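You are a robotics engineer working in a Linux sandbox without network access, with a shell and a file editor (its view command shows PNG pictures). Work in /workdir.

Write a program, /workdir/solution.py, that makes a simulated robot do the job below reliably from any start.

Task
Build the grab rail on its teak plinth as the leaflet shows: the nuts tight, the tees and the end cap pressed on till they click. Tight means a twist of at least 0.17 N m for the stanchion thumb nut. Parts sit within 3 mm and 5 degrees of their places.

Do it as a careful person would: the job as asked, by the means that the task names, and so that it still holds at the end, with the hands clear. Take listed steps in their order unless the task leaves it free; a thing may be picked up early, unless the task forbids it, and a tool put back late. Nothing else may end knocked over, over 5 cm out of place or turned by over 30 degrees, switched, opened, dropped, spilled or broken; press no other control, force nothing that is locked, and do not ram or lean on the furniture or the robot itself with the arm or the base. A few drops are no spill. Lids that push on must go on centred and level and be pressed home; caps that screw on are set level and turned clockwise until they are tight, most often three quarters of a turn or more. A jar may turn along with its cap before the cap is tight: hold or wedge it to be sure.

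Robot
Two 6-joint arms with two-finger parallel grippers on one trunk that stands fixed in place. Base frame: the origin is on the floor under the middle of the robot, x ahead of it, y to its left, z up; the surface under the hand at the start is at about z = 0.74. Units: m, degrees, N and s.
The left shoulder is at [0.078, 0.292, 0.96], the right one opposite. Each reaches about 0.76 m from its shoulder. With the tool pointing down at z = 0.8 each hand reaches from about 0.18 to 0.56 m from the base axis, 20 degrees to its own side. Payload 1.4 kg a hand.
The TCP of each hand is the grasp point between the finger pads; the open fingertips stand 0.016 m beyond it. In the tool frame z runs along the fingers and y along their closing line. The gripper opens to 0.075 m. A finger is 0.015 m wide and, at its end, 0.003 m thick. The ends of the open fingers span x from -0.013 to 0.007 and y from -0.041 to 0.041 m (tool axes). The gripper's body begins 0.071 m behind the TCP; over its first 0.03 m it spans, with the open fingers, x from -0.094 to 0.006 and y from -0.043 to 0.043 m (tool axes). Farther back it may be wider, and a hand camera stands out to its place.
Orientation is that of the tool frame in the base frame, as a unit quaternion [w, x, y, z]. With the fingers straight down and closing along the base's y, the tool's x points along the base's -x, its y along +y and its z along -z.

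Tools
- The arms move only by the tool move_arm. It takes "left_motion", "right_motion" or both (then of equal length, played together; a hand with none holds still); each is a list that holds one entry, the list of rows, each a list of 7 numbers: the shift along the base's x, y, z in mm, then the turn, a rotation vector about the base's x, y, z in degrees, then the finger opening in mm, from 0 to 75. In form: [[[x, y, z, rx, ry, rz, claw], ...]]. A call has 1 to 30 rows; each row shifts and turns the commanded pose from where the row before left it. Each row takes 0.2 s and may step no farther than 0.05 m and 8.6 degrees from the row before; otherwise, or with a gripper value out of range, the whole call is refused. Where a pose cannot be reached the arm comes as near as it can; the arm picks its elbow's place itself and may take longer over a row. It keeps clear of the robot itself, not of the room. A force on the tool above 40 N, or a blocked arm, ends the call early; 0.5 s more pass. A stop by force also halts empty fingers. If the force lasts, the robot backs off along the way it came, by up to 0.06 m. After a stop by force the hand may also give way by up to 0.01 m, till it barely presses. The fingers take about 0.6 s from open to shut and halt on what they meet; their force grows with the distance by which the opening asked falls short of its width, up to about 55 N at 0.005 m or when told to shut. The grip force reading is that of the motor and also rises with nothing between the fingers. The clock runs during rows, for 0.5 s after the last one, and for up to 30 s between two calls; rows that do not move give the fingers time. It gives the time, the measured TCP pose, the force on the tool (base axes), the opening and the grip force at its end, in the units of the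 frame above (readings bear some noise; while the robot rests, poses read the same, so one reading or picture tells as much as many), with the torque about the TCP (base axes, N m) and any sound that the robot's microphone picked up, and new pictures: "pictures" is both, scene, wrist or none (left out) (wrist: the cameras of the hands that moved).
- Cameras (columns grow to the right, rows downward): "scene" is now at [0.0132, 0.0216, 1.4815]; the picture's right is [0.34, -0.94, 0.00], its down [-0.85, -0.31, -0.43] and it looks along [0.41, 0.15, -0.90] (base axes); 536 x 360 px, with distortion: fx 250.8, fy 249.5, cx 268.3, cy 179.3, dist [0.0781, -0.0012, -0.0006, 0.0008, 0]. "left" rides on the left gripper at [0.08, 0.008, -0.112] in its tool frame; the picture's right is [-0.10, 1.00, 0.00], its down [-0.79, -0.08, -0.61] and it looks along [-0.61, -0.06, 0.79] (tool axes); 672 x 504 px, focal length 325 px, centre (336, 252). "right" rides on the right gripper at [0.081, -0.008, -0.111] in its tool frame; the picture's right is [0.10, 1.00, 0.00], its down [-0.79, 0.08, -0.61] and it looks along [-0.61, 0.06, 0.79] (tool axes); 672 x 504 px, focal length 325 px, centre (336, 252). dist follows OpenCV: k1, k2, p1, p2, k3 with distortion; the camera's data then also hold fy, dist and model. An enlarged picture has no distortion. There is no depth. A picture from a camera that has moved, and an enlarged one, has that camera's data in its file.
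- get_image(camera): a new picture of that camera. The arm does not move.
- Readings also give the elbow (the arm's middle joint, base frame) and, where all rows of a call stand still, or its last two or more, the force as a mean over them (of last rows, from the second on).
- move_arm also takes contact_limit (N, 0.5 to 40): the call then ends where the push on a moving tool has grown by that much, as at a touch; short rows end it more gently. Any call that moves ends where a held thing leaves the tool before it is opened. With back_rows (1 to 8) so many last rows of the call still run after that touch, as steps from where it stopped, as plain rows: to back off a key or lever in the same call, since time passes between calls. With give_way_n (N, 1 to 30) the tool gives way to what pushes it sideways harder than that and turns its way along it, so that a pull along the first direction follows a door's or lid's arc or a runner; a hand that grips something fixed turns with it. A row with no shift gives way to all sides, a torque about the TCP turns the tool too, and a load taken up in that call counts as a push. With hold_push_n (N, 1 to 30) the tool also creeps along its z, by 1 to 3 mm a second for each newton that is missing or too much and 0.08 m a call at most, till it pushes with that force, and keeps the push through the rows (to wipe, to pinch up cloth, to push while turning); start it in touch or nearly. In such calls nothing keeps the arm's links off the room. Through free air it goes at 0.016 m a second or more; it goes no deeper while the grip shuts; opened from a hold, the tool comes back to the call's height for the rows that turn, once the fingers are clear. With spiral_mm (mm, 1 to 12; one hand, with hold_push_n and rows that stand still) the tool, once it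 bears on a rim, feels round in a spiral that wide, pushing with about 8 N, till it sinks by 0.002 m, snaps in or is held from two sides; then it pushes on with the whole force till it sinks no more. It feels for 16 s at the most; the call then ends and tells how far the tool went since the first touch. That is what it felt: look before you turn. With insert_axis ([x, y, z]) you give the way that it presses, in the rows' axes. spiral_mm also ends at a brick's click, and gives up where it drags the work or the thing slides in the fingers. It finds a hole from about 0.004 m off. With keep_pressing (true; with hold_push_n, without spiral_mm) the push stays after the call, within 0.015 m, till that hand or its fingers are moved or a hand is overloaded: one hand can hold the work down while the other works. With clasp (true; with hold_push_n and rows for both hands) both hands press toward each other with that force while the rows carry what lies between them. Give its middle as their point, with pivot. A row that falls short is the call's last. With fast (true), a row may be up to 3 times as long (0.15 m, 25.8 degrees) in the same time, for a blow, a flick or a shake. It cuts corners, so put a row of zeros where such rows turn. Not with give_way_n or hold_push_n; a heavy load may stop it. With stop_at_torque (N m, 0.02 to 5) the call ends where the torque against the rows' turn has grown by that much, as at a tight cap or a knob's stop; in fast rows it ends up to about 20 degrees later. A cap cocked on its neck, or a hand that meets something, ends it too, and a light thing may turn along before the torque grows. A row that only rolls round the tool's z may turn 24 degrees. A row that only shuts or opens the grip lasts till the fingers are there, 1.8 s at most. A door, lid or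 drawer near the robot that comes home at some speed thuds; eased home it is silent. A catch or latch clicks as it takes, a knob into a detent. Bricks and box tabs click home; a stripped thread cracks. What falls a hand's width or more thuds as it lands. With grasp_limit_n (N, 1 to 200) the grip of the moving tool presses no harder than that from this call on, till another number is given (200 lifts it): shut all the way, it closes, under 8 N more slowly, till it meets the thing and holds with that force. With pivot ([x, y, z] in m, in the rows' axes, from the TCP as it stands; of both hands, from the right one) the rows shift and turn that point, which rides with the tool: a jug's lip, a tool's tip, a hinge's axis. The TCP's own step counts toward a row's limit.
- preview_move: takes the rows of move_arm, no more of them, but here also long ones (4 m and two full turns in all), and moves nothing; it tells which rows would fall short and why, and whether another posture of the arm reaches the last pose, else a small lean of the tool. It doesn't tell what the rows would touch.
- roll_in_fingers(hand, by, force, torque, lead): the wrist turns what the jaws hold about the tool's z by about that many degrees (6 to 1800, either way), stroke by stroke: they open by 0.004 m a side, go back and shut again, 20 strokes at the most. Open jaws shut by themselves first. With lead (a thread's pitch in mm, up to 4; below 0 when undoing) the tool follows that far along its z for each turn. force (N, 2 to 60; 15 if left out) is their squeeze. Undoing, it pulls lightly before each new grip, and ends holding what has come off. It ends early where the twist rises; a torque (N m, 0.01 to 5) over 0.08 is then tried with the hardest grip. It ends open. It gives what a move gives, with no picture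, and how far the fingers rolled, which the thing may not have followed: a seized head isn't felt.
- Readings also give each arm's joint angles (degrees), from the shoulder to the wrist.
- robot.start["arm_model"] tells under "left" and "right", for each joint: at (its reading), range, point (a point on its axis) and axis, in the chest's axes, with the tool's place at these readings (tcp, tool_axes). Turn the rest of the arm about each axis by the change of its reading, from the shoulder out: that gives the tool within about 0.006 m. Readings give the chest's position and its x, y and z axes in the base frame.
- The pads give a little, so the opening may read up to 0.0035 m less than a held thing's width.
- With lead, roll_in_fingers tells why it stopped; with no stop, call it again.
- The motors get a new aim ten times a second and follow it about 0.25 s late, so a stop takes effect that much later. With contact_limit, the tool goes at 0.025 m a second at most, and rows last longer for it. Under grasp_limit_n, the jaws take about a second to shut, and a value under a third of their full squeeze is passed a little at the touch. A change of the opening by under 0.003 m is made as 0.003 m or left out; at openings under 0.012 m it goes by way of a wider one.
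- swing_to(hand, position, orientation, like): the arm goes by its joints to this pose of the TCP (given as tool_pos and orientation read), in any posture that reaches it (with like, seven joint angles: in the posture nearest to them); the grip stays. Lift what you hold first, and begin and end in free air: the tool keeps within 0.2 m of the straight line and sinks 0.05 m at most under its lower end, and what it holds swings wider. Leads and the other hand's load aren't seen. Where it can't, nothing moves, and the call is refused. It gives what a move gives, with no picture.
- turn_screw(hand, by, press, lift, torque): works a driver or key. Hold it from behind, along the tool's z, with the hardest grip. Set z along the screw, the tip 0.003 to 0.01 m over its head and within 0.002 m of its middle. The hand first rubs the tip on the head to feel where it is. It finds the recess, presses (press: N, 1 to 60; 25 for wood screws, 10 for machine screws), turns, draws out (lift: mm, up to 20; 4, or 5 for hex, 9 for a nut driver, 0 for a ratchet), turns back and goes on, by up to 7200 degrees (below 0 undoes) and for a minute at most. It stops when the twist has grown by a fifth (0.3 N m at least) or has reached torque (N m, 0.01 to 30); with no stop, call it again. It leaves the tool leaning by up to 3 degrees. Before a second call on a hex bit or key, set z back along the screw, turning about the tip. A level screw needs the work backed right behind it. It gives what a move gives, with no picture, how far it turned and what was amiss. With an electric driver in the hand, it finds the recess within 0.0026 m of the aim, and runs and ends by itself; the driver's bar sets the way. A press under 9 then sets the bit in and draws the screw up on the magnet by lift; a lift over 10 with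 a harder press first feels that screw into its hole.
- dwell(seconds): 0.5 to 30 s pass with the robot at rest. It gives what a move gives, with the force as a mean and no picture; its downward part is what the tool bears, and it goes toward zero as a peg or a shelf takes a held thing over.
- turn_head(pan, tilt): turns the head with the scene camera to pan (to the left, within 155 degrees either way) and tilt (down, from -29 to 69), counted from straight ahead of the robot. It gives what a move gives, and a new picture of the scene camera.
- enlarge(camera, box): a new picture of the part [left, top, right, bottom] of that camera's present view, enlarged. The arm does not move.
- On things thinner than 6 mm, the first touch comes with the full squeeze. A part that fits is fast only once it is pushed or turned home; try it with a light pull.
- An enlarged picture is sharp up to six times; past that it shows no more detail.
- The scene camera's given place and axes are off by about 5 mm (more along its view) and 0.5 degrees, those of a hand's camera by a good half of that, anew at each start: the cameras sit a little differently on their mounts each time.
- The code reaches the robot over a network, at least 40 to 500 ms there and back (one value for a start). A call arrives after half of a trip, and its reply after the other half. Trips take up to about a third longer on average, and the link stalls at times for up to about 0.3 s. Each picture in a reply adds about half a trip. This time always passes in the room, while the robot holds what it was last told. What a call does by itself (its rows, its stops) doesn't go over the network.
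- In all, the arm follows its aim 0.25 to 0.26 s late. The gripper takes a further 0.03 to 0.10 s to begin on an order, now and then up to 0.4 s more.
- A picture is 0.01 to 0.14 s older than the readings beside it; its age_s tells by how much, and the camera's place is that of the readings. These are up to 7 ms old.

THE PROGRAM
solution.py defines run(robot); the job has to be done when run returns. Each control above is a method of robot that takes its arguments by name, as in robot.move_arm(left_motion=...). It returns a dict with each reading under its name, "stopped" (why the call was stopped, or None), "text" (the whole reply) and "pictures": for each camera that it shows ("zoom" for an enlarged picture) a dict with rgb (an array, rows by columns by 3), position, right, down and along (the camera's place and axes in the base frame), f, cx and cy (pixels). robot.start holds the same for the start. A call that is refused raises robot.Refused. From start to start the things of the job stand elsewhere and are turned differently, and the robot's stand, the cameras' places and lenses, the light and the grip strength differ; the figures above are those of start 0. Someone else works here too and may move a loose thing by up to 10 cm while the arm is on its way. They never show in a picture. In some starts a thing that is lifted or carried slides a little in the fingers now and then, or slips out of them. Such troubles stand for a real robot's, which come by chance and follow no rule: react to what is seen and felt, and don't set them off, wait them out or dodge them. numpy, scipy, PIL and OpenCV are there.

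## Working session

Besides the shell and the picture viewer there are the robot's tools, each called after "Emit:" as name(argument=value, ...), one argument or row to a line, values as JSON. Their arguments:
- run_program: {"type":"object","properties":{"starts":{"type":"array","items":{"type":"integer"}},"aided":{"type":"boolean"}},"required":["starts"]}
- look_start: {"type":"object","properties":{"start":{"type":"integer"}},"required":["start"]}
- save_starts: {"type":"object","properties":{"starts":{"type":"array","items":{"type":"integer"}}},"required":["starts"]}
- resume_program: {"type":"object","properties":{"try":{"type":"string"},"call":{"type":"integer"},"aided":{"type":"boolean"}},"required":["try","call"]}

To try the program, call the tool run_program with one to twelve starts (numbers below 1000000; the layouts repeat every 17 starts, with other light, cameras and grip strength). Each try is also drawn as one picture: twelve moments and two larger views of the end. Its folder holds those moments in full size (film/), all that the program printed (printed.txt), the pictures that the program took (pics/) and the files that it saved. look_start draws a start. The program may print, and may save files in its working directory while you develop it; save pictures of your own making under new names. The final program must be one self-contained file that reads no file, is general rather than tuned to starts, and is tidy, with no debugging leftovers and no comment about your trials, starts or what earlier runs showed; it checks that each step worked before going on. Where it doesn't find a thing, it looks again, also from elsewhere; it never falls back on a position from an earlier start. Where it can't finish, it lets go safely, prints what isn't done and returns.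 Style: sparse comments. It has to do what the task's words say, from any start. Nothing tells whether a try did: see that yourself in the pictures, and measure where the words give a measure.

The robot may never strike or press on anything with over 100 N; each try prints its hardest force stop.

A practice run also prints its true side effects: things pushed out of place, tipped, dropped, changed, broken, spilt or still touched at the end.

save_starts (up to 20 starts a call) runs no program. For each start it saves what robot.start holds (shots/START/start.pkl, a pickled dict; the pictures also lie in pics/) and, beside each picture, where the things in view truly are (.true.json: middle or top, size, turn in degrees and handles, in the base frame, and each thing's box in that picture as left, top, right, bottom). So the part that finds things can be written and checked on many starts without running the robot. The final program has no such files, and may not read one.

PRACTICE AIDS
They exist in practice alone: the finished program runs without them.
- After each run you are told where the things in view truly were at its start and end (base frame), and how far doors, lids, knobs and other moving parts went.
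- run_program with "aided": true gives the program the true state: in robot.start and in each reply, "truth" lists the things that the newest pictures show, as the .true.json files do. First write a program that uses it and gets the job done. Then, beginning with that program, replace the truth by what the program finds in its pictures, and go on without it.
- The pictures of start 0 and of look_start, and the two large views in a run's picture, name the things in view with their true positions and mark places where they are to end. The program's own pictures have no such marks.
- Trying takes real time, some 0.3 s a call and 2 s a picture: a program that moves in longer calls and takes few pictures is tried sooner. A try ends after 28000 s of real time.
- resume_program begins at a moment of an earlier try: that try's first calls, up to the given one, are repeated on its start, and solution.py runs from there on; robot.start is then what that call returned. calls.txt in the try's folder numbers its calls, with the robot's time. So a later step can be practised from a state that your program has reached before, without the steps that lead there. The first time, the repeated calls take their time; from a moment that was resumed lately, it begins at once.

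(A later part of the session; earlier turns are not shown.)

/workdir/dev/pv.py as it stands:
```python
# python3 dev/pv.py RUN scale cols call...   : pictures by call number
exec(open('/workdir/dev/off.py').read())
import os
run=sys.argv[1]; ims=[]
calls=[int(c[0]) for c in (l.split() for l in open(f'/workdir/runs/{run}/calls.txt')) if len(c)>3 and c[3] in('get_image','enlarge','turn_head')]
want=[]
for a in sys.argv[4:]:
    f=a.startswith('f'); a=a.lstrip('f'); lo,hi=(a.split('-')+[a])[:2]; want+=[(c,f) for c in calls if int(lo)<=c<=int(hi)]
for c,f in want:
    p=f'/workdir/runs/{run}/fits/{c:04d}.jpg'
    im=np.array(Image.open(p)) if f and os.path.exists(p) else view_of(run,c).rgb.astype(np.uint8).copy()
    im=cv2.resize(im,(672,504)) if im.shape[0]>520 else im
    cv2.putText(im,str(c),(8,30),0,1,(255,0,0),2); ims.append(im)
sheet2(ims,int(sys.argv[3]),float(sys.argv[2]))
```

```bash
cd /workdir; cat src/h_work.py src/m_run.py
```

```text
# ---------------------------------------------------------------- fetching and placing

class Work(Hands):
    def survey(self):
        """Looks over the table with both arms folded away; if things are missing, again with the hands held otherwise."""
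        world = self.world
        for fold, pan in ((0, 0), (-45, 8)):
            for arm in self.arms:
                self.park(arm, fold)
            found = Survey(*scene_views(self.robot, pan, TILES), world)
            note('survey', [(thing.name, *(thing.middle / MM).round().astype(int).tolist()) for thing in found.things if thing.seat is None], found.corner / MM)
            plinth, mounted, self.plinth_from_head = found.things[0], world.mounted(), found.things[0].middle
            for thing in found.things:
                thing.pose = shift(*world.skew) @ thing.pose
            if not world.things or norm((plinth.middle - world.plinth.middle)[:2]) > 14 * MM:
                self.sight.calibrator.forget_place(plinth.pose, 6 if world.things else 3, 1)
            else:
                plinth = world.plinth
            world.things = ([plinth] + mounted + [arm.load for arm in self.arms if arm.load]
                            + [thing for thing in found.things[1:] if thing.seat is None])
            world.corner, world.clutter = found.corner + world.skew[:2], found.clutter
            if all(len(world.all(name)) == looks[0] for name, looks in LOOKS.items()):
                break

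    def attempt(self, step, *what, tries=6):
        """Does a step; after trouble, frees the hands, looks round and does it anew."""
        for done in range(tries):
            self.retrying = done > 0
            try:
                if done:
                    self.recover()
                return step(*what)
            except Exception as trouble:
                note_trouble(self, step, trouble)
                self.world.upset = True
                if done == tries - 1:
                    raise
                print(f'Trying again, for {trouble}.')

    def recover(self):
        free = [arm for arm in self.arms if not arm.busy]
        for arm in free:
            if not arm.in_step:
                self.regain_step(arm)
            if not self.holds(arm):
                arm.load = None
                self.set_claw(arm, min(75, max(arm.claw, arm.width + 10)))
            with contextlib.suppress(Failed):
                if arm.tool()[2, 3] < TABLE + 0.17:
                    self.rise(arm, 42 * MM, arm.way_out) if arm.load else self.withdraw(arm)
            arm.way_out = EZ
        # The tube is too long to be folded away with an arm.
        if not self.right.busy and not any(arm.load and arm.load.name == 'tube' for arm in free):
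            self.survey()
        for arm in free:
            if arm.load:
                self.put_away(arm)

    def spots(self, thing, toward):
        """Free places, on the table or the plinth, at which a thing may be put down: (pose, cost)."""
        world, reach = self.world, thing.shape.radius
        grid = [(x, y, TABLE) for x in np.arange(0.27, 0.6, 0.025) for y in world.corner[1] - np.arange(0.04, 0.8, 0.025)
                if min(x - world.corner[0], world.corner[1] - y) > reach + 15 * MM]
        points = np.vstack([grid, apply(world.plinth.pose, box((-20, 0, 20), (-20, 0, 20), (PLINTH_TOP,)))])
        free = np.full(len(points), np.inf)
        for shape, T, _ in world.obstacles(self.left, [thing], alone=True):
            for height in (4 * MM, 20 * MM):
                distance = np.min([solid.distance(apply(inv(T), points + height * EZ)) for solid in shape.solids[:1 if shape is PLINTH else None]], 0)
                free = np.minimum(free, np.where((points[:, 2] > TABLE) & (shape is PLINTH), np.inf, distance))
        way = np.linalg.norm(points - thing.middle, axis=1) + np.linalg.norm(points - toward, axis=1)
        edge = np.minimum(points[:, 0] - world.corner[0], world.corner[1] - points[:, 1])
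        cost = way / 0.2 + 0.04 / np.maximum(free - reach, MM) + (0.09 / edge) ** 2
        chosen = []
        for k in np.argsort(cost):
            if free[k] > reach + 12 * MM and all(norm(points[k] - points[i]) > 45 * MM for i in chosen):
                chosen.append(k)
        return [(points[k], cost[k]) for k in chosen[:16]]

    def put_down_places(self, thing, spots, rests, tipped=False):
        """Places (pose, cost) at these spots; a thing that is set down a little tipped rights itself."""
        places, tips = [], [(FLAT, 0)] + [(turn(axis, side * 12), 2.0) for axis in (EX, EY) for side in SIDES] * tipped
        for (point, cost), (rest, period), (tip, more) in itertools.product(spots, rests, tips):
            angles = range(0, 360, 20 if period or tipped else 60)
            places += [(T, cost + more) for T in laid(thing.shape, shift(z=-lowest(thing.shape, tip @ rest)) @ tip @ rest, point, angles)]
        return places

    def plan(self, thing, final, toward):
        """The next move toward the one that final(pose, need) gives, and whether it is that one itself."""
        start, rests, spots = self.within_reach(thing), thing.kind.rests, functools.cache(lambda: self.spots(thing, toward))

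        def relay(start, rest, accept=None):
            for first in range(0, len(spots()), 4):
                places = self.put_down_places(thing, spots()[first:first + 4], [rest], rest is not resting(thing.kind, start))
                if move := self.moves(thing, start, places, self.arms, need, level=True, accept=accept):
                    return move

        def handy(T):
            return relay(T, rests[-1], lambda T: final(T, need))

        now = resting(thing.kind, start)
        between = rests[1] if now is rests[0] and len(rests) > 2 else now
        for need in range(3):
            if move := final(start, need):
                return move, True
            if move := handy(start) or relay(start, between, handy) or between is not now and relay(start, now, lambda T: relay(T, between)):
                return move, False
        raise Failed(f'no way to take the {thing.name} to its place')

    def fetch(self, thing, final, toward, take=True):
        """Takes a thing into the hand as final asks, or only readies it: it is put elsewhere where one grasp will not do."""
        for _ in range(7):
            for _ in range(3):
                move, direct = self.plan(thing, final, toward)
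                if direct and not take:
                    return move
                if self.approach(move.arm, thing, move.grasp):
                    break
            self.pick(move.arm, thing, move.grasp)
            if direct:
                return move
            self.put_down(move.arm, move.place)
        raise Failed(f'the {thing.name} could not be taken up as it has to be')

    def put_down(self, arm, place):
        thing = arm.load
        self.travel(arm, arm.solve(shift(z=22 * MM) @ place @ inv(thing.grip)))
        self.check_load(arm)
        T = place @ inv(thing.grip)
        self.run_up(arm, shift(z=6 * MM) @ T, -EZ)
        self.advance(arm, shift(z=-2 * MM) @ T, 2)
        self.release(arm)
        thing.pose = settled(thing.kind, pose((*thing.pose[:2, 3], place[2, 3]), place[:3, :3]))
        self.withdraw(arm)

    def put_away(self, arm):
        """Lays down what a hand holds, in whatever way it may sit in the fingers."""
        thing = arm.load
        self.sight.held(arm, self.look_at(arm, thing))
        obstacles = self.world.obstacles(arm)
        places = self.put_down_places(thing, self.spots(thing, thing.middle), thing.kind.rests, True) + [(thing.origin, 6)]
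        if thing.name in ('tube', 'grip'):
            x, _, z = inv(thing.grip)[:3, 2]
            places += [(T @ turn(EY, -heading((-z, -x))), cost) for T, cost in places]
        tools = np.array([T @ inv(thing.grip) for T, _ in places])
        q = arm.solve(np.stack([shift(z=4 * MM) @ tools, shift(z=25 * MM) @ tools], 1))
        for k in np.argsort([cost for _, cost in places] + 6 * tools[:, 2, 2] + 20 / np.maximum(arm.room(q).min(-1), 1)):
            if arm.room(q[k]).min() > 3 and self.world.clearance(arm, q[k], arm.width + 10, obstacles).min() > 2 * MM:
                self.travel(arm, q[k, 1])
                try:
                    self.play({arm: arm.lead(self.lines({arm: shift(z=-6 * MM) @ tools[k]}, 3)[arm])}, contact_limit=6)
                except Stopped:
                    pass
                self.release(arm)
                self.regain_step(arm)
                self.withdraw(arm)
                return self.survey()
        raise Failed(f'no place to lay the {thing.name} down')

    def withdraw(self, arm, distance=40 * MM):
        """Draws a hand back along its fingers, or more upward and aside where the robot's body or the stair is in the way."""
        back = -arm.tool()[:3, 2]
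        ways = [way / norm(way) for way in (back, back + EZ, EZ, EZ + EX / 2, EZ + EX, EZ - EY / 2, EZ - EY)]
        room = self.world.from_fixtures(arm, arm.solve(np.array([shift(*distance * way) @ arm.tool() for way in ways])))
        self.rise(arm, distance, ways[np.argmax(np.minimum(room, 8 * MM))])

    def bring(self, name, seats, way, distance, leans, arms=None, take=True):
        """Fetches the handiest loose thing of a sort and holds it some way (mm) off one of the seats; gives the arm and that seat.

        leans: how far the tool may lean there, by choice and at need."""
        world = self.world
        loose = [thing for thing in world.all(name) if thing.seat is None]
        if not loose:
            raise Missing(f'no {name} is to be seen')
        side, goal = np.sign(seats[0][1, 3]), (world.plinth.pose @ seats[0])[:3, 3]
        thing = max(loose, key=lambda thing: side * thing.middle[1] + (norm(thing.middle - goal) < 50 * MM))

        def final(start, need):
            places = [(world.plinth.pose @ seat, 0) for seat in seats]
            return self.moves(thing, start, places, arms or self.arms, need, world.plinth.pose[:3, :3] @ way * distance * MM, leans[need > 0])

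        move = self.fetch(thing, final, goal, take)
        seat = min(seats, key=lambda T: norm(gap(world.plinth.pose @ T, move.place)))
        if take:
            self.travel(move.arm, move.arm.solve(self.tool_for(move.arm, seat, way * distance)))
            move.arm.way_out = world.plinth.pose[:3, :3] @ way
        return move.arm, seat

    def enter(self, arm, seat, way, drop, depth, points):
        """Brings the held thing onto what it meets that far (mm) from its seat, and makes sure that it has gone on by depth."""
        self.heard = ''
        self.measure(arm)
        for _ in range(5):
            self.line_up(arm, seat, way, drop + 4, points)
            self.advance(arm, self.tool_for(arm, seat, way * (drop - depth - 2)), 2.5)
            self.measure(arm, load=False)
            note('ENTRY', arm.load.name, drop, '%.1f' % self.height_over(arm, seat, way), arm.force)
            if self.height_over(arm, seat, way) < drop - 0.7 * depth:
                return
            self.wiggle(arm, self.tool_for(arm, seat, way * (drop - depth)), way, 4.5 * MM)
            self.sight.calibrator.loosen(2, 1)
            self.measure(arm, load=False)
            note('WIGGLE', '%.1f' % self.height_over(arm, seat, way), arm.force)
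            if self.height_over(arm, seat, way) < drop - 0.5 * depth:
                return
            self.rise(arm, 14 * MM, way)
            self.measure(arm)
        raise Failed(f'the {arm.load.name} does not go on')

    def clicked(self):
        return 'snap' in self.heard or 'click' in self.heard

    def press(self, pushes):
        """Pushes each hand, where it stands at a pose, with a growing share of a force (N) till something clicks."""
        last = {arm: arm.aim for arm in pushes}
        try:
            for share in np.linspace(0.25, 1, 7):
                self.play({arm: np.linspace(arm.aim, self.strain(arm, T, share * force), 5)[[1, 2, 3, 4, 4]] for arm, (T, force) in pushes.items()})
                note('press', '%.2f' % share, [(arm.force, gap(T, arm.tool()) / UNITS) for arm, (T, _) in pushes.items()], self.heard)
                if self.clicked():
                    break
        finally:
            self.play({arm: np.linspace(arm.aim, last[arm], 8)[1:] for arm in pushes})

    def press_home(self, arm, seat, way, force, backing=()):
        """Presses the held thing on against a way. It is let go whatever happens, for it may sit fast."""
        name = arm.load.name
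        try:
            self.advance(arm, self.tool_for(arm, seat, way * 4), 2.5)
            self.press(dict([(arm, (self.tool_for(arm, seat, way * 2), self.world.plinth.pose[:3, :3] @ way * -force)), *backing]))
        finally:
            self.let_go(arm, seat)
        if not self.clicked():
            raise Failed(f'the {name} does not click')

    def is_home(self, name, seat):
        return self.clicked() and any(thing.name == name and norm(gap(thing.seat, seat)[:3]) < MM for thing in self.world.mounted())

    def let_go(self, arm, seat):
        thing = arm.load
        self.release(arm)
        thing.seat = seat
        self.sight.calibrator.loosen(2, 1)
        self.withdraw(arm)

    def leave(self, arm, seat, heights=(0,)):
        """Lets go of a thing at its seat, draws back and measures how it sits."""
        thing = arm.load
        self.let_go(arm, seat)
        for _ in range(3):
            T = self.seated(arm, thing, heights)
            note('LEFT', thing.name, T is not None and gap(seat, T) / UNITS)
            if T is not None:
                return thing
            self.rise(arm, 20 * MM)
        thing.seat = None
        raise Missing(f'the {thing.name} is not at its place')

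    def adopt(self, name, seat, heights=(0,), way=EZ):
        """After trouble, looks whether a thing has got to its seat all the same; gives that thing, or None."""
        world, arm = self.world, self.left if seat[1, 3] > 0 else self.right
        if not self.retrying:
            return None
        thing, arm.claw = Thing(name, world.plinth.pose @ seat), 75
        if not self.overlook(arm, thing.middle):
            return None
        near = [other for other in world.all(name) if norm(other.middle - thing.middle) < 25 * MM]
        world.things, thing.seat = [other for other in world.things if other not in near], seat
        T = self.seated(arm, thing, heights, way)
        note('ADOPT', name, T is not None and gap(seat, T) / UNITS)
        if T is None:
            world.things += [other for other in near if other.seat is None]
            return None
        thing.seat = shift(*way * (gap(seat, T)[:3] @ way) * (len(heights) > 1)) @ seat
        world.things.append(thing)
        world.settle()
        return thing


# ---------------------------------------------------------------- the whole job

class Job(Rail):
    def steps(self):
        sides = {1: 'left', -1: 'right'}
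        return ([('finding the parts', self.begin), ('making room', self.make_room)]
                + [(f'the {sides[side]} {name}', self.lay, name, side) for name in ('pad', 'stanchion') for side in SIDES]
                + [(f'nut {k + 1}', self.fasten, stud) for k, stud in enumerate(box((50, -50), (100, -100), (0,))[[0, 2, 1, 3]])]
                + [(f'the {sides[side]} tee', self.set_tee, side) for side in SIDES]
                + [('the grip and the tube', self.thread_tube), ('the end cap', self.set_cap), ('centring the grip', self.finish)])

    def begin(self):
        self.survey()
        for arm in self.arms:
            self.calibrate(arm)
        self.world.skew = (self.world.plinth.middle - self.plinth_from_head) * (1, 1, 0)
        self.survey()

    def give_up(self):
        """Lays down what the hands hold and takes them away."""
        for step, *what in [(self.free_grip,)] * self.right.busy + [(self.recover,)] * 2 + [(self.park, arm) for arm in self.arms]:
            try:
                step(*what)
            except Exception as trouble:
                print('While letting go:', trouble)

    def build(self, first=0):
        steps = self.steps()
        for k, (name, *step) in enumerate(steps[first:], first):
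            try:
                self.attempt(*step)
            except Exception as trouble:
                print(f'Stopped at {name}: {trouble}. Not done:', ', '.join(step[0] for step in steps[k:]))
                return self.give_up()
            checkpoint(self, k + 1)
        print('The grab rail is built.')


def run(robot):
    job = Job(robot)
    job.wake()
    job.build()
```

```bash
cd /workdir; cat src/f_sight.py
```

```text
# ---------------------------------------------------------------- seeing with the hands

def spread(shift_mm, height_mm, tilt_deg, turn_deg):
    return np.array([shift_mm * MM, shift_mm * MM, height_mm * MM, tilt_deg * DEG, tilt_deg * DEG, turn_deg * DEG])


def level_frame(T, shape):
    """A frame in a thing's middle with the base's axes."""
    return pose(apply(T, shape.middle))


def turned(T, shape, degrees):
    middle = level_frame(T, shape)
    return middle @ turn(EZ, degrees) @ inv(middle) @ T


def resting(kind, T):
    """The way of lying that is nearest to a pose, and the period of its turn."""
    return max(kind.rests, key=lambda rest: rest[0][2, :3] @ T[2, :3])


def laid(shape, rest, place, angles):
    """Poses of a thing that lies in a way with its middle over a place, turned by these angles."""
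    return [pose(place) @ turn(EZ, angle) @ shift(*-apply(rest, shape.middle)[:2]) @ rest for angle in angles]


def lowest(shape, T):
    return apply(T, shape.points)[:, 2].min()


def settled(kind, T):
    """The pose into which a thing falls that is set down a little tipped."""
    rest = resting(kind, T)[0]
    R = rot(np.cross(T[:3, :3] @ rest[2, :3], EZ)) @ T[:3, :3]
    corner = min(kind.shape.points, key=lambda point: T[2, :3] @ point)
    return pose(apply(T, corner) - R @ corner, R) if T[2, :3] @ rest[2, :3] < 0.9999 else T


def ringed(view, T):
    """Whether the top of a nut that seems to stand upright shows the ring of its collar."""
    rings = np.array([circle(radius, 14) for radius in np.arange(5.4, 10.3, 0.4)])
    grey = np.log(view.sample(view.project(apply(inv(view.pose) @ T, rings))).mean(-1) + 20)
    note('   ringed', '%.3f' % np.median(np.abs(np.diff(grey, 2, axis=0)).max(0)))
    return np.median(np.abs(np.diff(grey, 2, axis=0)).max(0)) > 0.17


def fullest(fits):
    """The fit with the most edge points found and the fewest missed; the first where they are about equal."""
    return max(fits, key=lambda fit: fit.count * (1.5 - 0.5 / max(fit.share, 0.1)) + (fit is fits[0]))


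class Calibrator:
    """A Kalman filter over both arms' calibration and the plinth's place, fed with views of the plinth."""

    def __init__(self, arms):
        self.arms, self.views = arms, {arm: 0 for arm in arms}
        self.place = np.zeros(3)
        self.covariance = np.diag(np.r_[CALIBRATION_SPREAD, CALIBRATION_SPREAD, 0, 0, 0] ** 2)

    def forget_place(self, T, shift_mm, turn_deg):
        self.place = np.r_[T[:2, 3], heading(T[:3, 0]) * DEG]
        self.covariance[-3:], self.covariance[:, -3:] = 0, 0
        self.loosen(shift_mm, turn_deg)

    def loosen(self, shift_mm, turn_deg):
        self.covariance[-3:, -3:] += np.diag(np.array([shift_mm * MM, shift_mm * MM, turn_deg * DEG]) ** 2)

    def update(self, arm, fit, fingers=False):
        """Takes in a view of the plinth, or of the hand's own fingers; gives their most likely pose in that camera."""
        size = len(CALIBRATION)
        own = np.r_[np.arange(size) + size * self.arms.index(arm), -3, -2, -1]
        prior = np.r_[self.arms[0].calibration, self.arms[1].calibration, self.place]

        def error(x):
            seen = inv(arm.camera_mount(x[:size])) if fingers else inv(arm.camera(x[:size])) @ pose((*x[-3:-1], TABLE), rot(EZ * x[-1]))
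            E = inv(fit.seen) @ seen
            return np.r_[E[:3, 3], rotvec(E[:3, :3])]

        state = prior
        for _ in range(3 if self.views[arm] < 3 else 1):
            e = error(state[own])
            H = np.zeros((6, len(prior)))
            H[:, own] = np.array([(error(state[own] + d) - e) / 1e-5 for d in np.eye(len(own)) * 1e-5]).T
            joints = H[:, own[:6]]
            noise = fit.covariance + joints @ joints.T * (0.08 * DEG) ** 2 + np.diag(spread(0.4, 0.4, 0.12, 0.08) ** 2)
            surprise = -e - H @ (prior - state)
            if self.views[arm] >= 3 and surprise @ np.linalg.solve(H @ self.covariance @ H.T + noise, surprise) > 30:
                self.loosen(50, 20)
                noise = 4 * noise
            total = H @ self.covariance @ H.T + noise
            gain = np.linalg.solve(total, H @ self.covariance).T
            state = prior + gain @ surprise
        self.covariance = self.covariance - gain @ H @ self.covariance
        self.arms[0].calibration, self.arms[1].calibration, self.place = state[:size], state[size:-3], state[-3:]
        self.views[arm] += not fingers
        return fit.seen @ twist(-fit.covariance @ np.linalg.solve(total, surprise))

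    def plinth(self):
        return pose((*self.place[:2], TABLE), rot(EZ * self.place[2]))


class Sight:
    """Measures things in the hand cameras' pictures."""

    def __init__(self, body, world):
        self.body, self.world, self.calibrator = body, world, Calibrator(body.arms)

    def blockers(self, skip, closely=False):
        """What may hide a thing; closely, fingers hide no more than they surely do."""
        self.world.settle()
        found = [(thing.shape, thing.pose, (-0.5 if thing.name in ('plinth', 'rest') or thing.seat is not None else 1.5) * MM)
                 for thing in self.world.things if thing not in skip]
        for arm in self.body.arms:
            found += [(shape, arm.tool() @ T, (0.5 if closely and shape is not PALM else 2) * MM)
                      for shape, T in hand_parts(arm, arm.width + 4 * closely)[:3]]
        return found + [(ROBOT_PLATE, FLAT, 5 * MM)]

    def fingers(self, arm, view):
        """Learns how the camera sits on the hand."""
        parts = [(shape, shift(y=side * arm.width / 2 * MM)) for shape, side in zip(FINGER_LOOKS, SIDES)]
        fit = fullest([Fit(view, arm.tool(), parts, spread(7, 7, 1.2, 1.2), reaches) for reaches in ((2.5, 1.5, 1), (8, 5, 2.5, 1.5, 1))])
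        if fit.share > 0.5:
            self.calibrator.update(arm, fit, fingers=True)
            view.pose = arm.camera()
        note('   fingers', fit.share, arm.calibration[15:21] / UNITS)

    def plinth(self, arm, view, reach=25 * MM, learn=True):
        """Measures the plinth with all that is mounted on it, searching within reach if it is not where it was.

        Unless it is to learn from it, it only places the view by the plinth."""
        plinth, mounted = self.world.plinth, self.world.mounted()
        blockers, frame = self.blockers([plinth, *mounted]), self.calibrator.plinth()
        parts = [(PLINTH, FLAT)] + [(thing.shape, thing.seat) for thing in mounted]
        rough = self.calibrator.views.get(arm, 0) < 3
        spreads = spread(15, 10, 3, 4) if rough else spread(6, 2.5, 0.6, 2)
        fit = None if rough else Fit(view, frame, parts, spreads, (5, 3, 1.5, 1), blockers)
        if rough or fit.share < 0.62:
            frame = slide(view, assembled(parts), [frame @ turn(EZ, a) for a in np.arange(-5, 6, 2.5)], reach, blockers)[0][1]
            other = Fit(view, frame, parts, spreads, (25, 16, 10, 6, 4, 2.5, 1.5, 1) if rough else (8, 4, 2.5, 1.5, 1), blockers)
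            fit = other if rough or other.share > fit.share else fit
        if fit.share < (0.42 if fit.count > 120 else 0.5) or fit.count < 30:
            return False
        if not learn:
            view.pose = plinth.pose @ inv(fit.seen)
            return True
        seen = self.calibrator.update(arm, fit)
        view.pose = arm.camera()
        plinth.pose = view.pose @ seen
        self.world.settle()
        return True

    def locate(self, view, thing, shapes, poses, reach, spreads):
        """Searches for a thing in its looks within reach of these poses; gives the share of its outline that shows, and its pose."""
        blockers, fits = self.blockers([thing]), []
        for shape in shapes:
            for _, T in slide(view, shape, poses, reach, blockers)[:2] + [(0, poses[0])]:
                frame = level_frame(T, shape)
                fit = Fit(view, frame, [(shape, inv(frame) @ T)], spreads, (3, 2, 1.2, 0.8, 0.5), blockers)
                T = fit.pose @ inv(frame) @ T
                # Any straight edge beside it may pass for the tube.
                aside = abs(apply(inv(poses[0]) @ T, shape.middle)[0]) / MM * (thing.name == 'tube')
                fits.append((fit.share * (fit.count > 12), T, 0.015 * max(0, aside - 5)))
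        return max(fits, key=lambda item: item[0] - item[2])[:2]

    def loose(self, view, thing, reach, anyhow=False):
        """Measures a thing that lies about where it is thought to; anyhow, it may have been turned or tipped."""
        shape, now, floor = thing.shape, resting(thing.kind, thing.pose), self.world.floor(thing.middle)
        shapes = dict(nut=(NUT, PALE_NUT), tee=(TEE, THIN_TEE), tube=TUBE_LOOKS).get(thing.name, [shape])
        step, found = min(10, 2.5 * MM / shape.radius / DEG), []
        for rest, period in [now] + [way for way in self.world.ways(thing.kind) if anyhow and way is not now]:
            if found:
                poses = laid(shape, rest, (*thing.middle[:2], floor), np.arange(0, period + 1e-6, step))
            else:
                count = int(min(5 if not anyhow else 180 if shape.radius < SMALL else 20, period / 2) / step)
                poses = [turned(thing.pose, shape, step * k) for k in sorted(range(-count, count + 1), key=abs)]
            share, T = self.locate(view, thing, shapes, poses, reach, spread(4, 1.5, 0.4, 6 if period else 1e-3))
            doubt = 0.04 * len(found[:1]) + 0.3 * (shape is NUT and T[2, 2] > 0.9 and self.world.upset and ringed(view, T))
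            found.append((share - doubt, T))
        note('   ways', thing.name, [round(share, 2) for share, _ in found])
        share, T = max(found, key=lambda item: item[0])
        if share < max(0.38, 0 if anyhow else thing.share - 0.35):
            return False
        # What looks smaller than it is would seem to lie under the top.
        ray = apply(T, shape.middle) - view.pose[:3, 3]
        T = shift(*ray / ray[2] * max(0, floor - 1.3 * MM - lowest(shape, T))) @ T
        # The tube's ends hardly show from so near.
        thing.pose, thing.share = T @ shift(y=(inv(T) @ thing.pose)[1, 3] * (thing.name == 'tube')), share
        return True

    def seated(self, view, thing, offsets=((0, 0, 0),)):
        """Measures a mounted thing, trying these offsets (mm) from its seat; gives its pose on the plinth, or None."""
        shape, blockers, plinth = thing.shape, self.blockers([thing]), self.world.plinth.pose
        fits = []
        for offset in offsets:
            T = plinth @ shift(*np.multiply(offset, MM)) @ thing.seat
            frame = level_frame(T, shape)
            fit = Fit(view, frame, [(shape, inv(frame) @ T)], spread(0.8, 2, 1, 1e-3 if thing.name == 'nut' else 3), (2.5, 1.5, 0.8, 0.4), blockers)
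            fits.append((fit.share, fit.count, inv(plinth) @ fit.pose @ inv(frame) @ T))
        share, count, T = max(fits, key=lambda item: item[0])
        return T if share > 0.5 and count > 8 else None

    def held(self, arm, view):
        """Measures how a thing sits in the fingers, where it may have slid or turned. The tube only shows that from the side."""
        thing, tool = arm.load, arm.tool()
        if thing.name == 'tube':
            return True
        frame, blockers = tool @ shift(z=6 * MM), self.blockers([thing], thing.name in ('tee', 'cap'))
        part = [(thing.shape, inv(frame) @ tool @ thing.grip)]
        small = thing.shape.radius < 30 * MM
        spreads = np.array([3 * MM, 1.5 * MM, 1.5 * MM, 0.7 * DEG, (1 if small else 2.5) * DEG, (0.5 if small else 2) * DEG])
        fit = Fit(view, frame, part, spreads, (3, 1.5, 0.8, 0.4), blockers)
        # A post may hide it.
        if len(fit.points) < 25:
            return True
        if (kept := fit.share) < thing.share - 0.06:
            slips = [shift(x * MM, 0, z * MM) @ turn(EY, tip) for x, z, tip in itertools.product((-5, 0, 5), (0, 5, 10), (0, -9, 9))]
            for slip in slips[::3] if small else slips:
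                other = Fit(view, frame @ slip, part, spreads * (1, 1, 2, 1, 2, 2), (6, 4, 2.5, 1.5, 0.8, 0.4), blockers)
                fit = other if other.share > max(fit.share + 0.03, kept + 0.1) and other.count > 0.9 * fit.count else fit
                if fit.share > thing.share:
                    break
        if fit.share < 0.45 or fit.count < 8:
            return False
        thing.grip, thing.share = inv(tool) @ fit.pose @ part[0][1], fit.share
        self.world.settle()
        return True

    def watched(self, arm, view):
        """Measures the tip of the tube in one hand against the left tee, in an enlarged picture of the other.

        From above it tells how far to the side the tip is; from the side, how high and how far on."""
        tube, tee = arm.load, max(self.world.all('tee'), key=lambda tee: tee.pose[1, 3])
        fit = Fit(view, tee.pose, [(TEE, FLAT)], spread(0.7, 0.7, 0.3, 1.5), (3, 1.5, 0.8, 0.4), self.blockers([tee]))
        if fit.share > 0.5:
            view.pose = shift(*gap(fit.pose, tee.pose)[:3]) @ view.pose
        frame, blockers = pose(apply(tube.pose, (0, -240 * MM, 0)), self.world.plinth.pose[:3, :3]), self.blockers([tube])
        seat, eye = inv(frame) @ tube.pose, apply(inv(frame), view.pose[:3, 3])

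        def best(shape, starts, spreads):
            return fullest([Fit(view, start, [(shape, seat)], np.maximum(spreads, 0.01) * UNITS, (3, 1.5, 0.8, 0.4), blockers) for start in starts])

        if abs(eye[0]) < 0.5 * eye[2]:
            fit = best(TUBE, [frame @ shift(x * MM) for x in (0, -3, 3, -6, 6, -9, 9)], (3, 0, 1, 0, 0, 0.4))
        else:
            fit = best(TUBE, [frame], (0, 0, 3, 2, 0, 0))
            if fit.share < 0.62:
                tips = [shift(y=130 * MM) @ turn(EX, tip) @ shift(y=-130 * MM) for tip in np.arange(-12, 12.1, 1.5)]
                fit = best(TUBE, [frame @ tip for tip in tips], (0, 0, 3, 2, 0, 0))
            tip = best(TUBE_TIP, [fit.pose @ seat @ shift(y=y * MM) @ inv(seat) for y in sorted(range(-24, 25, 4), key=abs)], (0, 3, 1, 0, 0, 0))
            fit = best(TUBE, [tip.pose if tip.share > 0.4 else fit.pose], (0, 2, 2, 1, 0, 0))
        if fit.share < 0.42 or fit.count < 15:
            return False
        tube.grip = inv(arm.tool()) @ fit.pose @ seat
        self.world.settle()
        return True

    def in_tees(self, view, tube):
        """Measures where the head of the tube lies that is in the tees."""
        share, T = self.locate(view, tube, [TUBE_HEAD], [turned(tube.pose, TUBE_HEAD, yaw) for yaw in (0, -3, 3)], 22 * MM, spread(4, 2.5, 0.4, 1))
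        if share > 0.4:
            tube.pose, tube.seat = T, inv(self.world.plinth.pose) @ T
        return share > 0.4

    def grip_offset(self, view):
        """How far (mm) the leather's middle lies from that between the tees; None if its two ends do not show."""
        rail, along = inv(view.pose) @ self.world.plinth.pose @ shift(z=RAIL_HEIGHT * MM), np.arange(-92, 92.1, 0.25)
        toward = inv(rail)[:3, 3] * (1, 0, 1)
        lines = np.array([rot(EY * a * DEG) @ toward * 16 / norm(toward) + np.outer(along, EY) for a in range(-20, 21, 5)])
        red, green, _ = view.sample(view.project(apply(rail, lines * MM))).mean(0).T + 8
        warmth = np.log(red / green)
        leather, steel = np.median(warmth[np.abs(along) < 70]), np.median(warmth[np.abs(along) > 83])
        bare = along[(warmth < (leather + steel) / 2) & (np.abs(along) > 66)]
        ends = np.array([bare[bare < 0].max(initial=-99), bare[bare > 0].min(initial=99)])
        note('grip ends', ends, '%.2f %.2f' % (leather, steel))
        return ends.mean() if leather > steel + 0.1 and abs(ends[1] - ends[0] - 152) < 4 else None
```

```bash
cd /workdir; cat src/f_survey.py; cat dev/off.py
```

```text
# ---------------------------------------------------------------- seeing with the head

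AREA = np.array([[0.14, -0.53], [0.92, 0.55]])
TILES = [box(x, y, (TABLE / MM,)) for x in ((130, 450), (440, 930)) for y in ((-540, -170), (-190, 200), (180, 560))]
# For each sort: how many there are, its colour, the width of its stoutest part (mm) and the least area that shows (mm2).
LOOKS = {'pad': (2, 'dark', 33, 1500), 'stanchion': (2, 'grey', 23, 1800), 'tube': (1, 'grey', 13, 2600), 'grip': (1, 'warm', 23, 2000),
         'nut': (4, 'gold', 11, 150), 'tee': (2, 'grey', 13, 600), 'cap': (1, 'dark', 17, 400)}


def disc(size):
    return cv2.getStructuringElement(cv2.MORPH_ELLIPSE, (size, size))


def blobs(mask, close, open_, least):
    """The patches of a mask as lists of pixels, largest first."""
    mask = cv2.morphologyEx(mask.astype(np.uint8), cv2.MORPH_CLOSE, disc(close))
    _, labels, stats, _ = cv2.connectedComponentsWithStats(cv2.morphologyEx(mask, cv2.MORPH_OPEN, disc(open_)))
    return [np.nonzero(labels == k) for k in 1 + np.argsort(-stats[1:, 4]) if stats[k, 4] >= least]


def scene_views(robot, pan, regions):
    """The scene camera's whole picture, and enlarged ones that show these sets of points."""
    whole, views = View(robot.turn_head(pan=pan, tilt=58)['pictures']['scene']), []
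    for points in regions:
        uv = np.clip(whole.project(apply(inv(whole.pose), points)), 0, whole.size)
        views.append(View(robot.enlarge(camera='scene', box=[*map(int, uv.min(0)), *map(math.ceil, uv.max(0))])['pictures']['zoom']))
    return whole, views


class Survey:
    """Finds the table, the things on it and what else is in the way, in pictures of the scene camera."""

    def __init__(self, whole, views, world):
        for view in views:
            uv = np.stack(np.meshgrid(np.arange(0, view.size[0], 8), np.arange(0, view.size[1], 8)), -1)
            view.rgb *= np.median((whole.sample((uv - view.centre) / view.f * whole.f + whole.centre) + 3) / (view.sample(uv) + 3), (0, 1))
        self.true_up(views)
        self.top = top = overhead(views, *AREA, TABLE + 10 * MM)
        self.eye, self.things, self.world = top.pose[:3, 3], [], world
        self.hidden = [(ROBOT_PLATE, FLAT, 3 * MM)] + [(shape, T, 5 * MM) for arm in world.arms for shape, T, _ in world.arm_shapes(arm, arm.q, arm.claw)]
        self.hidden += [(arm.load.shape, arm.load.pose, 5 * MM) for arm in world.arms if arm.load]
        self.open = top.valid.copy()
        for shape, T, _ in self.hidden:
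            self.open &= ~self.cover(shape, T, 4 if shape is ROBOT_PLATE else 8)
        self.sort_colours()
        self.corner = self.find_corner()
        x, y = np.moveaxis(top.places[..., :2] - self.corner, -1, 0)
        self.open &= (x > -12 * MM) & (y < 12 * MM) & (x < 0.69)
        self.find_plinth(world.mounted())
        self.find_leaflet()
        self.find_parts('tube')
        self.find_parts('grip')
        self.find_rest()
        for name in ('pad', 'stanchion', 'nut', 'tee', 'cap'):
            self.find_parts(name)
        for name in LOOKS:
            self.find_parts(name, faint=True)
        self.open &= (x > 12 * MM) & (y < -12 * MM)
        self.clutter = [self.prism(patch) for patch in blobs(self.open & ~self.colour['table'], 9, 13, 500) if self.has_edges(patch)]

    @staticmethod
    def true_up(views):
        """Turns the camera so that the dark plate of the robot itself shows where it is."""
        front, half, height = ROBOT_PLATE.high
        top = overhead(views, (front - 0.025, -half - 0.025), (front + 0.02, half + 0.025), height)
        grey = np.log(cv2.GaussianBlur(top.rgb, (0, 0), 1).mean(-1) + 20)
        ahead = np.median([np.diff(np.median(band, 0))[5:].argmax() + 5.5 - 25 for band in np.array_split(grey[130:-130], 9)])
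        sides = [np.diff(np.median(strip[:45, 3:12], 1)).argmin() + 0.5 - 25 for strip in (grey, grey[::-1])]
        eye, edge = top.pose[:3, 3], np.array([front, 0, height])
        seen = edge + np.array([ahead, (sides[1] - sides[0]) / 2 if abs(sum(sides)) < 12 else 0, 0]) * MM - eye
        for view in views:
            view.pose[:3, :3] = rot(np.cross(seen, edge - eye) / norm(seen) ** 2) @ view.pose[:3, :3]

    def cover(self, shape, T, grow=3):
        """The pixels that a shape covers, grown by so many."""
        mask = np.zeros(self.top.valid.shape, np.uint8)
        for solid in shape.solids:
            uv = self.top.project(apply(inv(self.top.pose) @ T, solid.points))
            hull = cv2.convexHull(np.clip(uv, -5000, 5000).round().astype(np.int32))
            cv2.fillConvexPoly(mask, hull, 1)
            cv2.polylines(mask, [hull], True, 1, 2 * grow + 1)
        return mask > 0

    def sort_colours(self):
        """Colours are judged against that of the green table top."""
        red, green, blue = np.moveaxis(np.log(cv2.GaussianBlur(self.top.rgb, (0, 0), 1.2) + 8), -1, 0)
        tint = np.stack([red - green, blue - green, green])
        pallor = (tint[0] + np.maximum(tint[1], np.median(tint[1]) - 0.15))
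        low, high = np.percentile(pallor[self.open], (6, 22))
        u, v, w = tint - np.median(tint[:, self.open & (pallor > low) & (pallor < high)], 1)[:, None, None]
        grey = (u + v > 0.11) & (u > 0.03) & (u < 0.27) & (v > -0.02) & (v < 0.24)
        gold = (v < -0.2 - 0.6 * u) & (u > 0.05)
        gold |= (cv2.dilate(cv2.erode(np.uint8(gold), disc(3)), disc(41)) > 0) & (u > 0.05) & (u < 0.25) & (v < 0.12) & (w > 0.1)
        self.colour = dict(table=np.hypot(u, v) < 0.075, grey=grey, dark=grey & (w < -0.5), white=grey & (w > -0.1), gold=gold,
                           warm=(u > 0.35) & ~gold, wood=(u > 0.23) & ~gold)

    def find_corner(self):
        """The table's near left corner; where the robot hides the near edge, the far one tells."""
        table = cv2.erode(np.uint8(self.colour['table'] & self.open), disc(5))
        if table.sum() < 50000:
            raise Missing('the table is not to be seen')
        near, far = self.on_level((0, np.flatnonzero(table.sum(0) > 120)[[0, -1]]), TABLE)[:, 0] + (3 * MM, 2 * MM)
        left = self.on_level((np.flatnonzero(table.sum(1) > 120)[:1], 0), TABLE)[0, 1] + 2 * MM
        return np.array([near if near > 0.205 or far > 0.9 else far - 0.715, left])

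    def on_level(self, pixels, height):
        rays = self.top.places[pixels] - self.eye
        return self.eye + rays * (height - self.eye[2]) / rays[:, 2:]

    def match(self, shape, poses, reach):
        """The best of these poses of a shape, slid and fitted to the picture, with the share of its outline that shows."""
        blockers = self.hidden + [(thing.shape, thing.pose, -0.5 * MM) for thing in self.things]
        fits = []
        for _, T in slide(self.top, shape, poses, reach, blockers)[:3]:
            frame = level_frame(T, shape)
            fit = Fit(self.top, frame, [(shape, inv(frame) @ T)], spread(4, 4, 0.01, 6), (5, 3, 2, 1.5), blockers)
            ray = fit.pose[:3, 3] - self.eye
            fits.append((fit.share, shift(*ray * (frame - fit.pose)[2, 3] / ray[2]) @ fit.pose @ inv(frame) @ T))
        return max(fits, key=lambda item: item[0])

    def shoulder(self, T):
        """How much the tube's look changes along it where the shoulder of its head would be."""
        uv = self.top.project(apply(inv(self.top.pose) @ T, box(np.arange(-14, 15), (-5, -3.5, 3.5, 5), (0,))))
        return np.abs(np.einsum('ijk,j', np.log(self.top.sample(uv.reshape(-1, 4, 2)) + 8), (-1, -1, 1, 1))).mean()

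    def keep(self, name, T):
        if name == 'tube' and T[2, 3] < TABLE + 0.06:
            note('   part', 'head', [self.shoulder(X) for X in (T, turned(T, TUBE, 180))])
            T = max(T, turned(T, TUBE, 180), key=lambda T: self.shoulder(T) * (1 + 0.15 * T[1, 1]))
        self.things.append(Thing(name, T))
        self.open &= ~self.cover(KINDS[name].shape, T, 7 if name == 'leaflet' else 3)

    def find_plinth(self, mounted):
        patches = blobs(self.colour['warm'] & self.open, 7, 45, 4000)
        for patch in sorted(patches, key=lambda patch: patch[1].mean())[:2]:
            middle = self.on_level(patch, TABLE + PLINTH_TOP * MM).mean(0)
            share, T = self.match(assembled([(PLINTH, FLAT)] + [(thing.shape, thing.seat) for thing in mounted]),
                                  [pose((*middle[:2], TABLE)) @ turn(EZ, a) for a in range(-40, 41, 2)], 55 * MM)
            note('   part', 'plinth', [share])
            if share > 0.3:
                self.keep('plinth', T)
                for thing in mounted:
                    self.keep(thing.name, T @ thing.seat)
                    self.things[-1].seat = thing.seat
                # Things may also lie on the plinth.
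                free = self.cover(Shape([Solid(box((-68, 68), (-136, 136), (22, 23)))]), T, 0) & (~self.colour['wood'] | self.colour['gold'])
                for shape, seat in [(Shape(PLINTH.solids[1:]), FLAT), (ROBOT_PLATE, inv(T))] + [(thing.shape, thing.seat) for thing in mounted]:
                    free &= ~self.cover(shape, T @ seat, 4)
                self.open |= free
                return
        raise Missing('the plinth is not to be seen')

    def find_leaflet(self):
        for patch in blobs(self.colour['white'] & self.open, 25, 31, 20000)[:1]:
            P = self.on_level(patch, TABLE)
            corner = P[np.argmin(P[:, 0] - 0.6 * P[:, 1])]
            share, T = self.match(LEAFLET, [pose(corner) @ turn(EZ, a) @ shift(0.096, -0.21) for a in np.arange(-21, 22, 1.5)], 30 * MM)
            if share > 0.4:
                self.keep('leaflet', T)

    def find_rest(self):
        wood = self.colour['wood'] & self.open
        cradled = [thing for thing in self.things if thing.name in ('tube', 'grip') and 20 * MM < thing.pose[2, 3] - TABLE < 32 * MM]
        for thing in cradled:
            wood |= self.cover(thing.shape, thing.pose)
        for patch in blobs(wood, 21, 45, 5000)[:1]:
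            share, T = self.match(REST, [pose(self.on_level(patch, TABLE).mean(0)) @ turn(EZ, a) for a in range(-40, 41, 2)], 35 * MM)
            across = [apply(inv(T), thing.middle)[0] for thing in cradled]
            if share > 0.35:
                self.keep('rest', T @ shift(np.mean([x - np.sign(x) * 29 * MM for x in across if 14 * MM < abs(x) < 44 * MM] or 0)))

    def support(self, name, patch):
        """The height of what a thing lies on: the plinth, the wooden rest or the table."""
        x, y, _ = np.abs(apply(inv(self.things[0].pose), self.on_level(patch, TABLE + 30 * MM).mean(0)))
        if x < 72 * MM and y < 140 * MM:
            return TABLE + PLINTH_TOP * MM
        beside = np.zeros(self.open.shape, np.uint8)
        beside[patch] = 1
        beside = (cv2.dilate(beside, disc(25)) > beside) & self.open
        if name in ('tube', 'grip') and self.colour['wood'][beside].mean() > 0.2:
            return TABLE + (11.5 if name == 'tube' else 13) * MM
        return TABLE

    def find_parts(self, name, faint=False):
        """Finds the missing things of a sort; faint ones show less of their colour, as steel does that mirrors the table."""
        kind, (count, colour, width, least) = KINDS[name], LOOKS[name]
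        for _ in range(2):
            found, same = [], [thing.middle for thing in self.things if thing.name == name]
            if len(same) < count:
                for patch in blobs(self.colour[colour] & self.open, 9 if colour == 'grey' else 5, width // (1 + faint) | 1, least / (1 + 1.5 * faint))[:10]:
                    found += self.try_patch(kind, patch)
            if found: note('   part', name, faint, sorted(round(float(f[0]), 2) for f in found)[::-1][:5])
            found = [T for score, T in sorted(found, key=lambda item: -item[0]) if score > 0.25]
            for T in found:
                if len(same) < count and all(norm(middle - apply(T, kind.shape.middle)) > 22 * MM for middle in same):
                    self.keep(name, T)
                    same.append(self.things[-1].middle)
            if not found:
                break

    def try_patch(self, kind, patch):
        """Scores and poses of a thing that may account for a patch, one for each way it can lie."""
        shape, P = kind.shape, self.on_level(patch, TABLE + 15 * MM)
        extent = np.linalg.norm(P - P.mean(0), axis=1).max()
        if not 0.3 * shape.radius < extent < 2.5 * shape.radius + 40 * MM or P[:, 1].mean() < self.corner[1] - 0.9:
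            return []
        floor, step, groups, found = self.support(kind.name, patch), min(12, 4 * MM / shape.radius / DEG), [], []
        reach = min(60 * MM, 8 * MM + max(0.35 * shape.radius, extent - 0.6 * shape.radius))
        mask, lengthwise = self.colour[LOOKS[kind.name][1]] & self.open, np.linalg.svd(P - P.mean(0), full_matrices=False)[2][0]
        for rest, period in kind.usual if kind.name == 'nut' else self.world.ways(kind):
            height = apply(rest, shape.middle)[2]
            poses = laid(shape, rest, self.on_level(patch, floor + height).mean(0) - height * EZ, np.arange(0, period + 1e-6, step))
            groups += [[T for T in poses if side * T[:3, 1] @ lengthwise > 0.98] for side in SIDES] if shape is TUBE else [poses]
        for poses in groups:
            share, T = self.match(PALE_NUT if shape is NUT else shape, poses, reach)
            filled = self.filled(shape, T, mask) * (self.filled(TUBE_HEAD, T, mask) if shape is TUBE else 1)
            found.append((share * filled * (1 - mask[self.cover(shape, T, 7) & ~self.cover(shape, T, 2)].mean()) ** 2, T))
        return found

    def filled(self, shape, T, mask):
        inside = self.cover(shape, T, 0) & ~self.cover(ROBOT_PLATE, FLAT)
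        return (mask[inside].sum() + (~self.colour['table'] & self.open)[inside].sum()) / (2 * inside.sum() + 1)

    def has_edges(self, patch):
        """Glare on the table has none."""
        mask = np.zeros(self.open.shape, np.uint8)
        mask[patch] = 1
        border = (mask > cv2.erode(mask, disc(3))) & (cv2.erode(np.uint8(self.open), disc(13)) > 0)
        slope = np.hypot(*np.gradient(np.log(cv2.GaussianBlur(self.top.rgb, (0, 0), 1.2) + 8), axis=(0, 1))).max(-1)
        return not border.any() or np.median(cv2.dilate(np.float32(slope * self.open), disc(11))[border]) > 0.035

    def prism(self, patch):
        """An unknown thing as an obstacle; one that is large and white is taken for a tall card."""
        P = self.on_level(patch, TABLE + 15 * MM)[:, :2]
        hull = cv2.convexHull(P.astype(np.float32))[:, 0]
        tall = self.colour['white'][patch].sum() > 5000 and P[:, 0].max() > self.corner[0] + 0.45
        return Shape([Solid([(*point, TABLE + z) for point in cv2.approxPolyDP(hull, 2 * MM, True)[:, 0] for z in (0, 0.27 if tall else 0.04)])])
# offline world from a saved start
exec(open('/workdir/dev/v.py').read())
sys.path.insert(0,'/workdir/dev'); from lay import things as lay_things
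_h=open('/workdir/dev/harness.py').read(); exec(_h[_h.index('NAMES='):_h.index('class Spy')])
def note(*a): pass
def lag_log(*a): pass
class Dummy:
    def __init__(s,st): s.start=st
def offline(s):
    st=pickle.load(open(f'/workdir/shots/{s}/start.pkl','rb')); h=Hands(Dummy(st))
    T={}
    for k in (s,s+17):
        for t in lay_things(k): T[t['name'],tuple(np.round(t['centre'],2))]=t
    h.world.things=[Thing(NAMES[t['name']],truth_pose(t)) for t in T.values() if t['name'] in NAMES]
    for t in T.values():
        if t['name'].startswith(('teal','blue')):
            c=np.array(t['centre'])[:2]-(.085*t['name'].startswith('blue'),0); h.world.corner=c-(.07,-.813)
            h.world.clutter=[Shape([Solid(box((c[0]/MM-35,c[0]/MM+205),(c[1]/MM-88,c[1]/MM+88),(740,778)))])]
    if not h.world.all('rest'): h.world.things.append(Thing('rest',h.world.all('grip')[0].pose@shift(-.029,0,-.029)))
    if not h.world.all('leaflet'): h.world.things.append(Thing('leaflet',h.world.all('rest')[0].pose@shift(.2,.04,0)))
    for a in h.arms: a.q=PARK.copy(); a.aim=PARK.copy(); a.width=75
    return h
def mount(h,names):
    for name,z in (('pad',23),('stanchion',31),('tee',RAIL_HEIGHT)):
        if name in names:
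            h.world.things=[t for t in h.world.things if t.name!=name]
            for side in SIDES:
                t=Thing(name,FLAT); t.seat=shift(0,side*.1,z*MM); h.world.things.append(t)
    h.world.settle()
def load(path):
    class U(pickle.Unpickler):
        def persistent_load(s,k): return KINDS[k[6:]] if k.startswith('KINDS:') else globals()[k]
    h=U(open('/workdir/runs/'+path,'rb')).load()[1]; h.__dict__.setdefault('stretched',17); h.world.__dict__.setdefault('upset',False)
    for t in h.world.things: t.__dict__.setdefault('origin',t.pose); t.kind=KINDS[t.name]; t.shape=t.kind.shape
    return h
def built(s,names=('pad','stanchion','tee')):
    h=offline(s); h.__class__=Job; w=h.world
    if w.plinth.pose[0,3]<.29:
        dx=min(.298,w.all('rest')[0].pose[0,3]-.052-.072+.03)-w.plinth.pose[0,3]; w.plinth.pose=pose((w.plinth.pose[0,3]+dx,w.plinth.pose[1,3],TABLE))
        for n in('rest','tube','grip'): w.all(n)[0].pose[0,3]+=.02
    w.all('leaflet')[0].pose=pose((w.corner[0]+.47,w.plinth.pose[1,3]+.0,TABLE))
    w.things=[t for t in w.things if t.name!='nut']
    mount(h,names); return h
def replay(h,run,pic):
    """Puts the arm where a saved picture was taken; gives its view."""
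    j=json.load(open(f'/workdir/runs/{run}/pics/{pic}.json')); j['rgb']=np.array(Image.open(f'/workdir/runs/{run}/pics/{pic}.png').convert('RGB')); v=View(j)
    a=h.left if 'left' in pic else h.right; c=a.calibration; a.calibration=c*0; a.q=a.solve(v.pose@inv(a.mount)); a.calibration=c; a.motion=np.zeros(6); v.pose=a.camera(); return a,v
def pic_of(run,call):
    calls=[l.split() for l in open(f'/workdir/runs/{run}/calls.txt')]; calls=[int(c[0]) for c in calls if len(c)>3 and c[3] in('get_image','enlarge','turn_head')]
    files=sorted((f.split('/')[-1][:-4] for f in glob.glob(f'/workdir/runs/{run}/pics/*.png')),key=lambda f:int(f.split('_')[0]))
    return files[len(files)-len(calls)+calls.index(call)]
def view_of(run,call):
    pic=pic_of(run,call); j=json.load(open(f'/workdir/runs/{run}/pics/{pic}.json')); j['rgb']=np.array(Image.open(f'/workdir/runs/{run}/pics/{pic}.png').convert('RGB')); return View(j)
def crop(v,box,s,fits=()):
    im=cv2.resize(v.rgb.astype(np.uint8)[box[1]:box[3],box[0]:box[2]],None,fx=s,fy=s,interpolation=cv2.INTER_CUBIC)
    for fit in fits:
        uv=v.project(apply(fit.seen,fit.points)); e=fit.errors(fit.x)
        for p,ee,ww in zip(uv,e,fit.weight):
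            cv2.circle(im,tuple((((p-box[:2]+.5)*s-.5)*16).astype(int)),28,(0,255,0) if ww>.3 and abs(ee)<2*fit.scale else (255,0,255),-1,cv2.LINE_AA,4)
    return im
def sheet2(ims,cols,scale=1):
    h=max(i.shape[0] for i in ims); w=max(i.shape[1] for i in ims); S=np.zeros((h*-(-len(ims)//cols),w*cols,3),np.uint8)
    for k,i in enumerate(ims): S[k//cols*h:k//cols*h+i.shape[0],k%cols*w:k%cols*w+i.shape[1]]=i
    Image.fromarray(cv2.resize(S,None,fx=scale,fy=scale,interpolation=cv2.INTER_AREA)).save('/workdir/pics/m.png')
def arm_view(h,run,c,name,width=50):
    v=view_of(run,c); a=h.left if name=='left' else h.right; cal=a.calibration; a.calibration=cal*0; a.q=a.solve(v.pose@inv(a.mount)); a.calibration=cal; a.motion=np.zeros(6); v.pose=a.camera(); a.width=width
    return a,v
```

```bash
cd /workdir; sed -n 140,200p runs/083_start401/calls.txt | cut -c1-150; python3 dev/pv.py 083_start401 1 2 162 174 167 168
```

```text
140 227.7 s move_arm
141 228.9 s turn_head
142 229.1 s enlarge
143 229.2 s enlarge
144 229.4 s enlarge
145 229.5 s enlarge
146 229.7 s enlarge
147 229.9 s enlarge
148 242.5 s move_arm
149 247.1 s move_arm
150 247.2 s get_image
151 260.6 s move_arm
152 261.4 s move_arm
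153 264.9 s move_arm
154 266.1 s turn_head
155 266.2 s enlarge
156 266.4 s enlarge
157 266.5 s enlarge
158 266.7 s enlarge
159 266.8 s enlarge
160 267.0 s enlarge
161 281.6 s move_arm
162 281.7 s get_image
163 295.5 s move_arm
164 296.3 s move_arm
165 299.7 s move_arm
166 300.8 s turn_head
167 301.0 s enlarge
168 301.2 s enlarge
169 301.3 s enlarge
170 301.5 s enlarge
171 301.6 s enlarge
172 301.8 s enlarge
173 316.3 s move_arm
174 316.4 s get_image
175 330.4 s move_arm
176 331.2 s move_arm
177 334.6 s move_arm
178 335.7 s turn_head
179 335.9 s enlarge
180 336.0 s enlarge
181 336.2 s enlarge
182 336.3 s enlarge
183 336.5 s enlarge
184 336.6 s enlarge
185 350.3 s move_arm
186 352.5 s move_arm
187 353.7 s turn_head
188 353.8 s enlarge
189 354.0 s enlarge
190 354.2 s enlarge
191 354.3 s enlarge
192 354.5 s enlarge
193 354.6 s enlarge
194 367.3 s move_arm
195 371.9 s move_arm
196 372.0 s get_image
197 386.1 s move_arm
198 386.9 s move_arm
199 390.4 s move_arm
200 391.5 s turn_head
```

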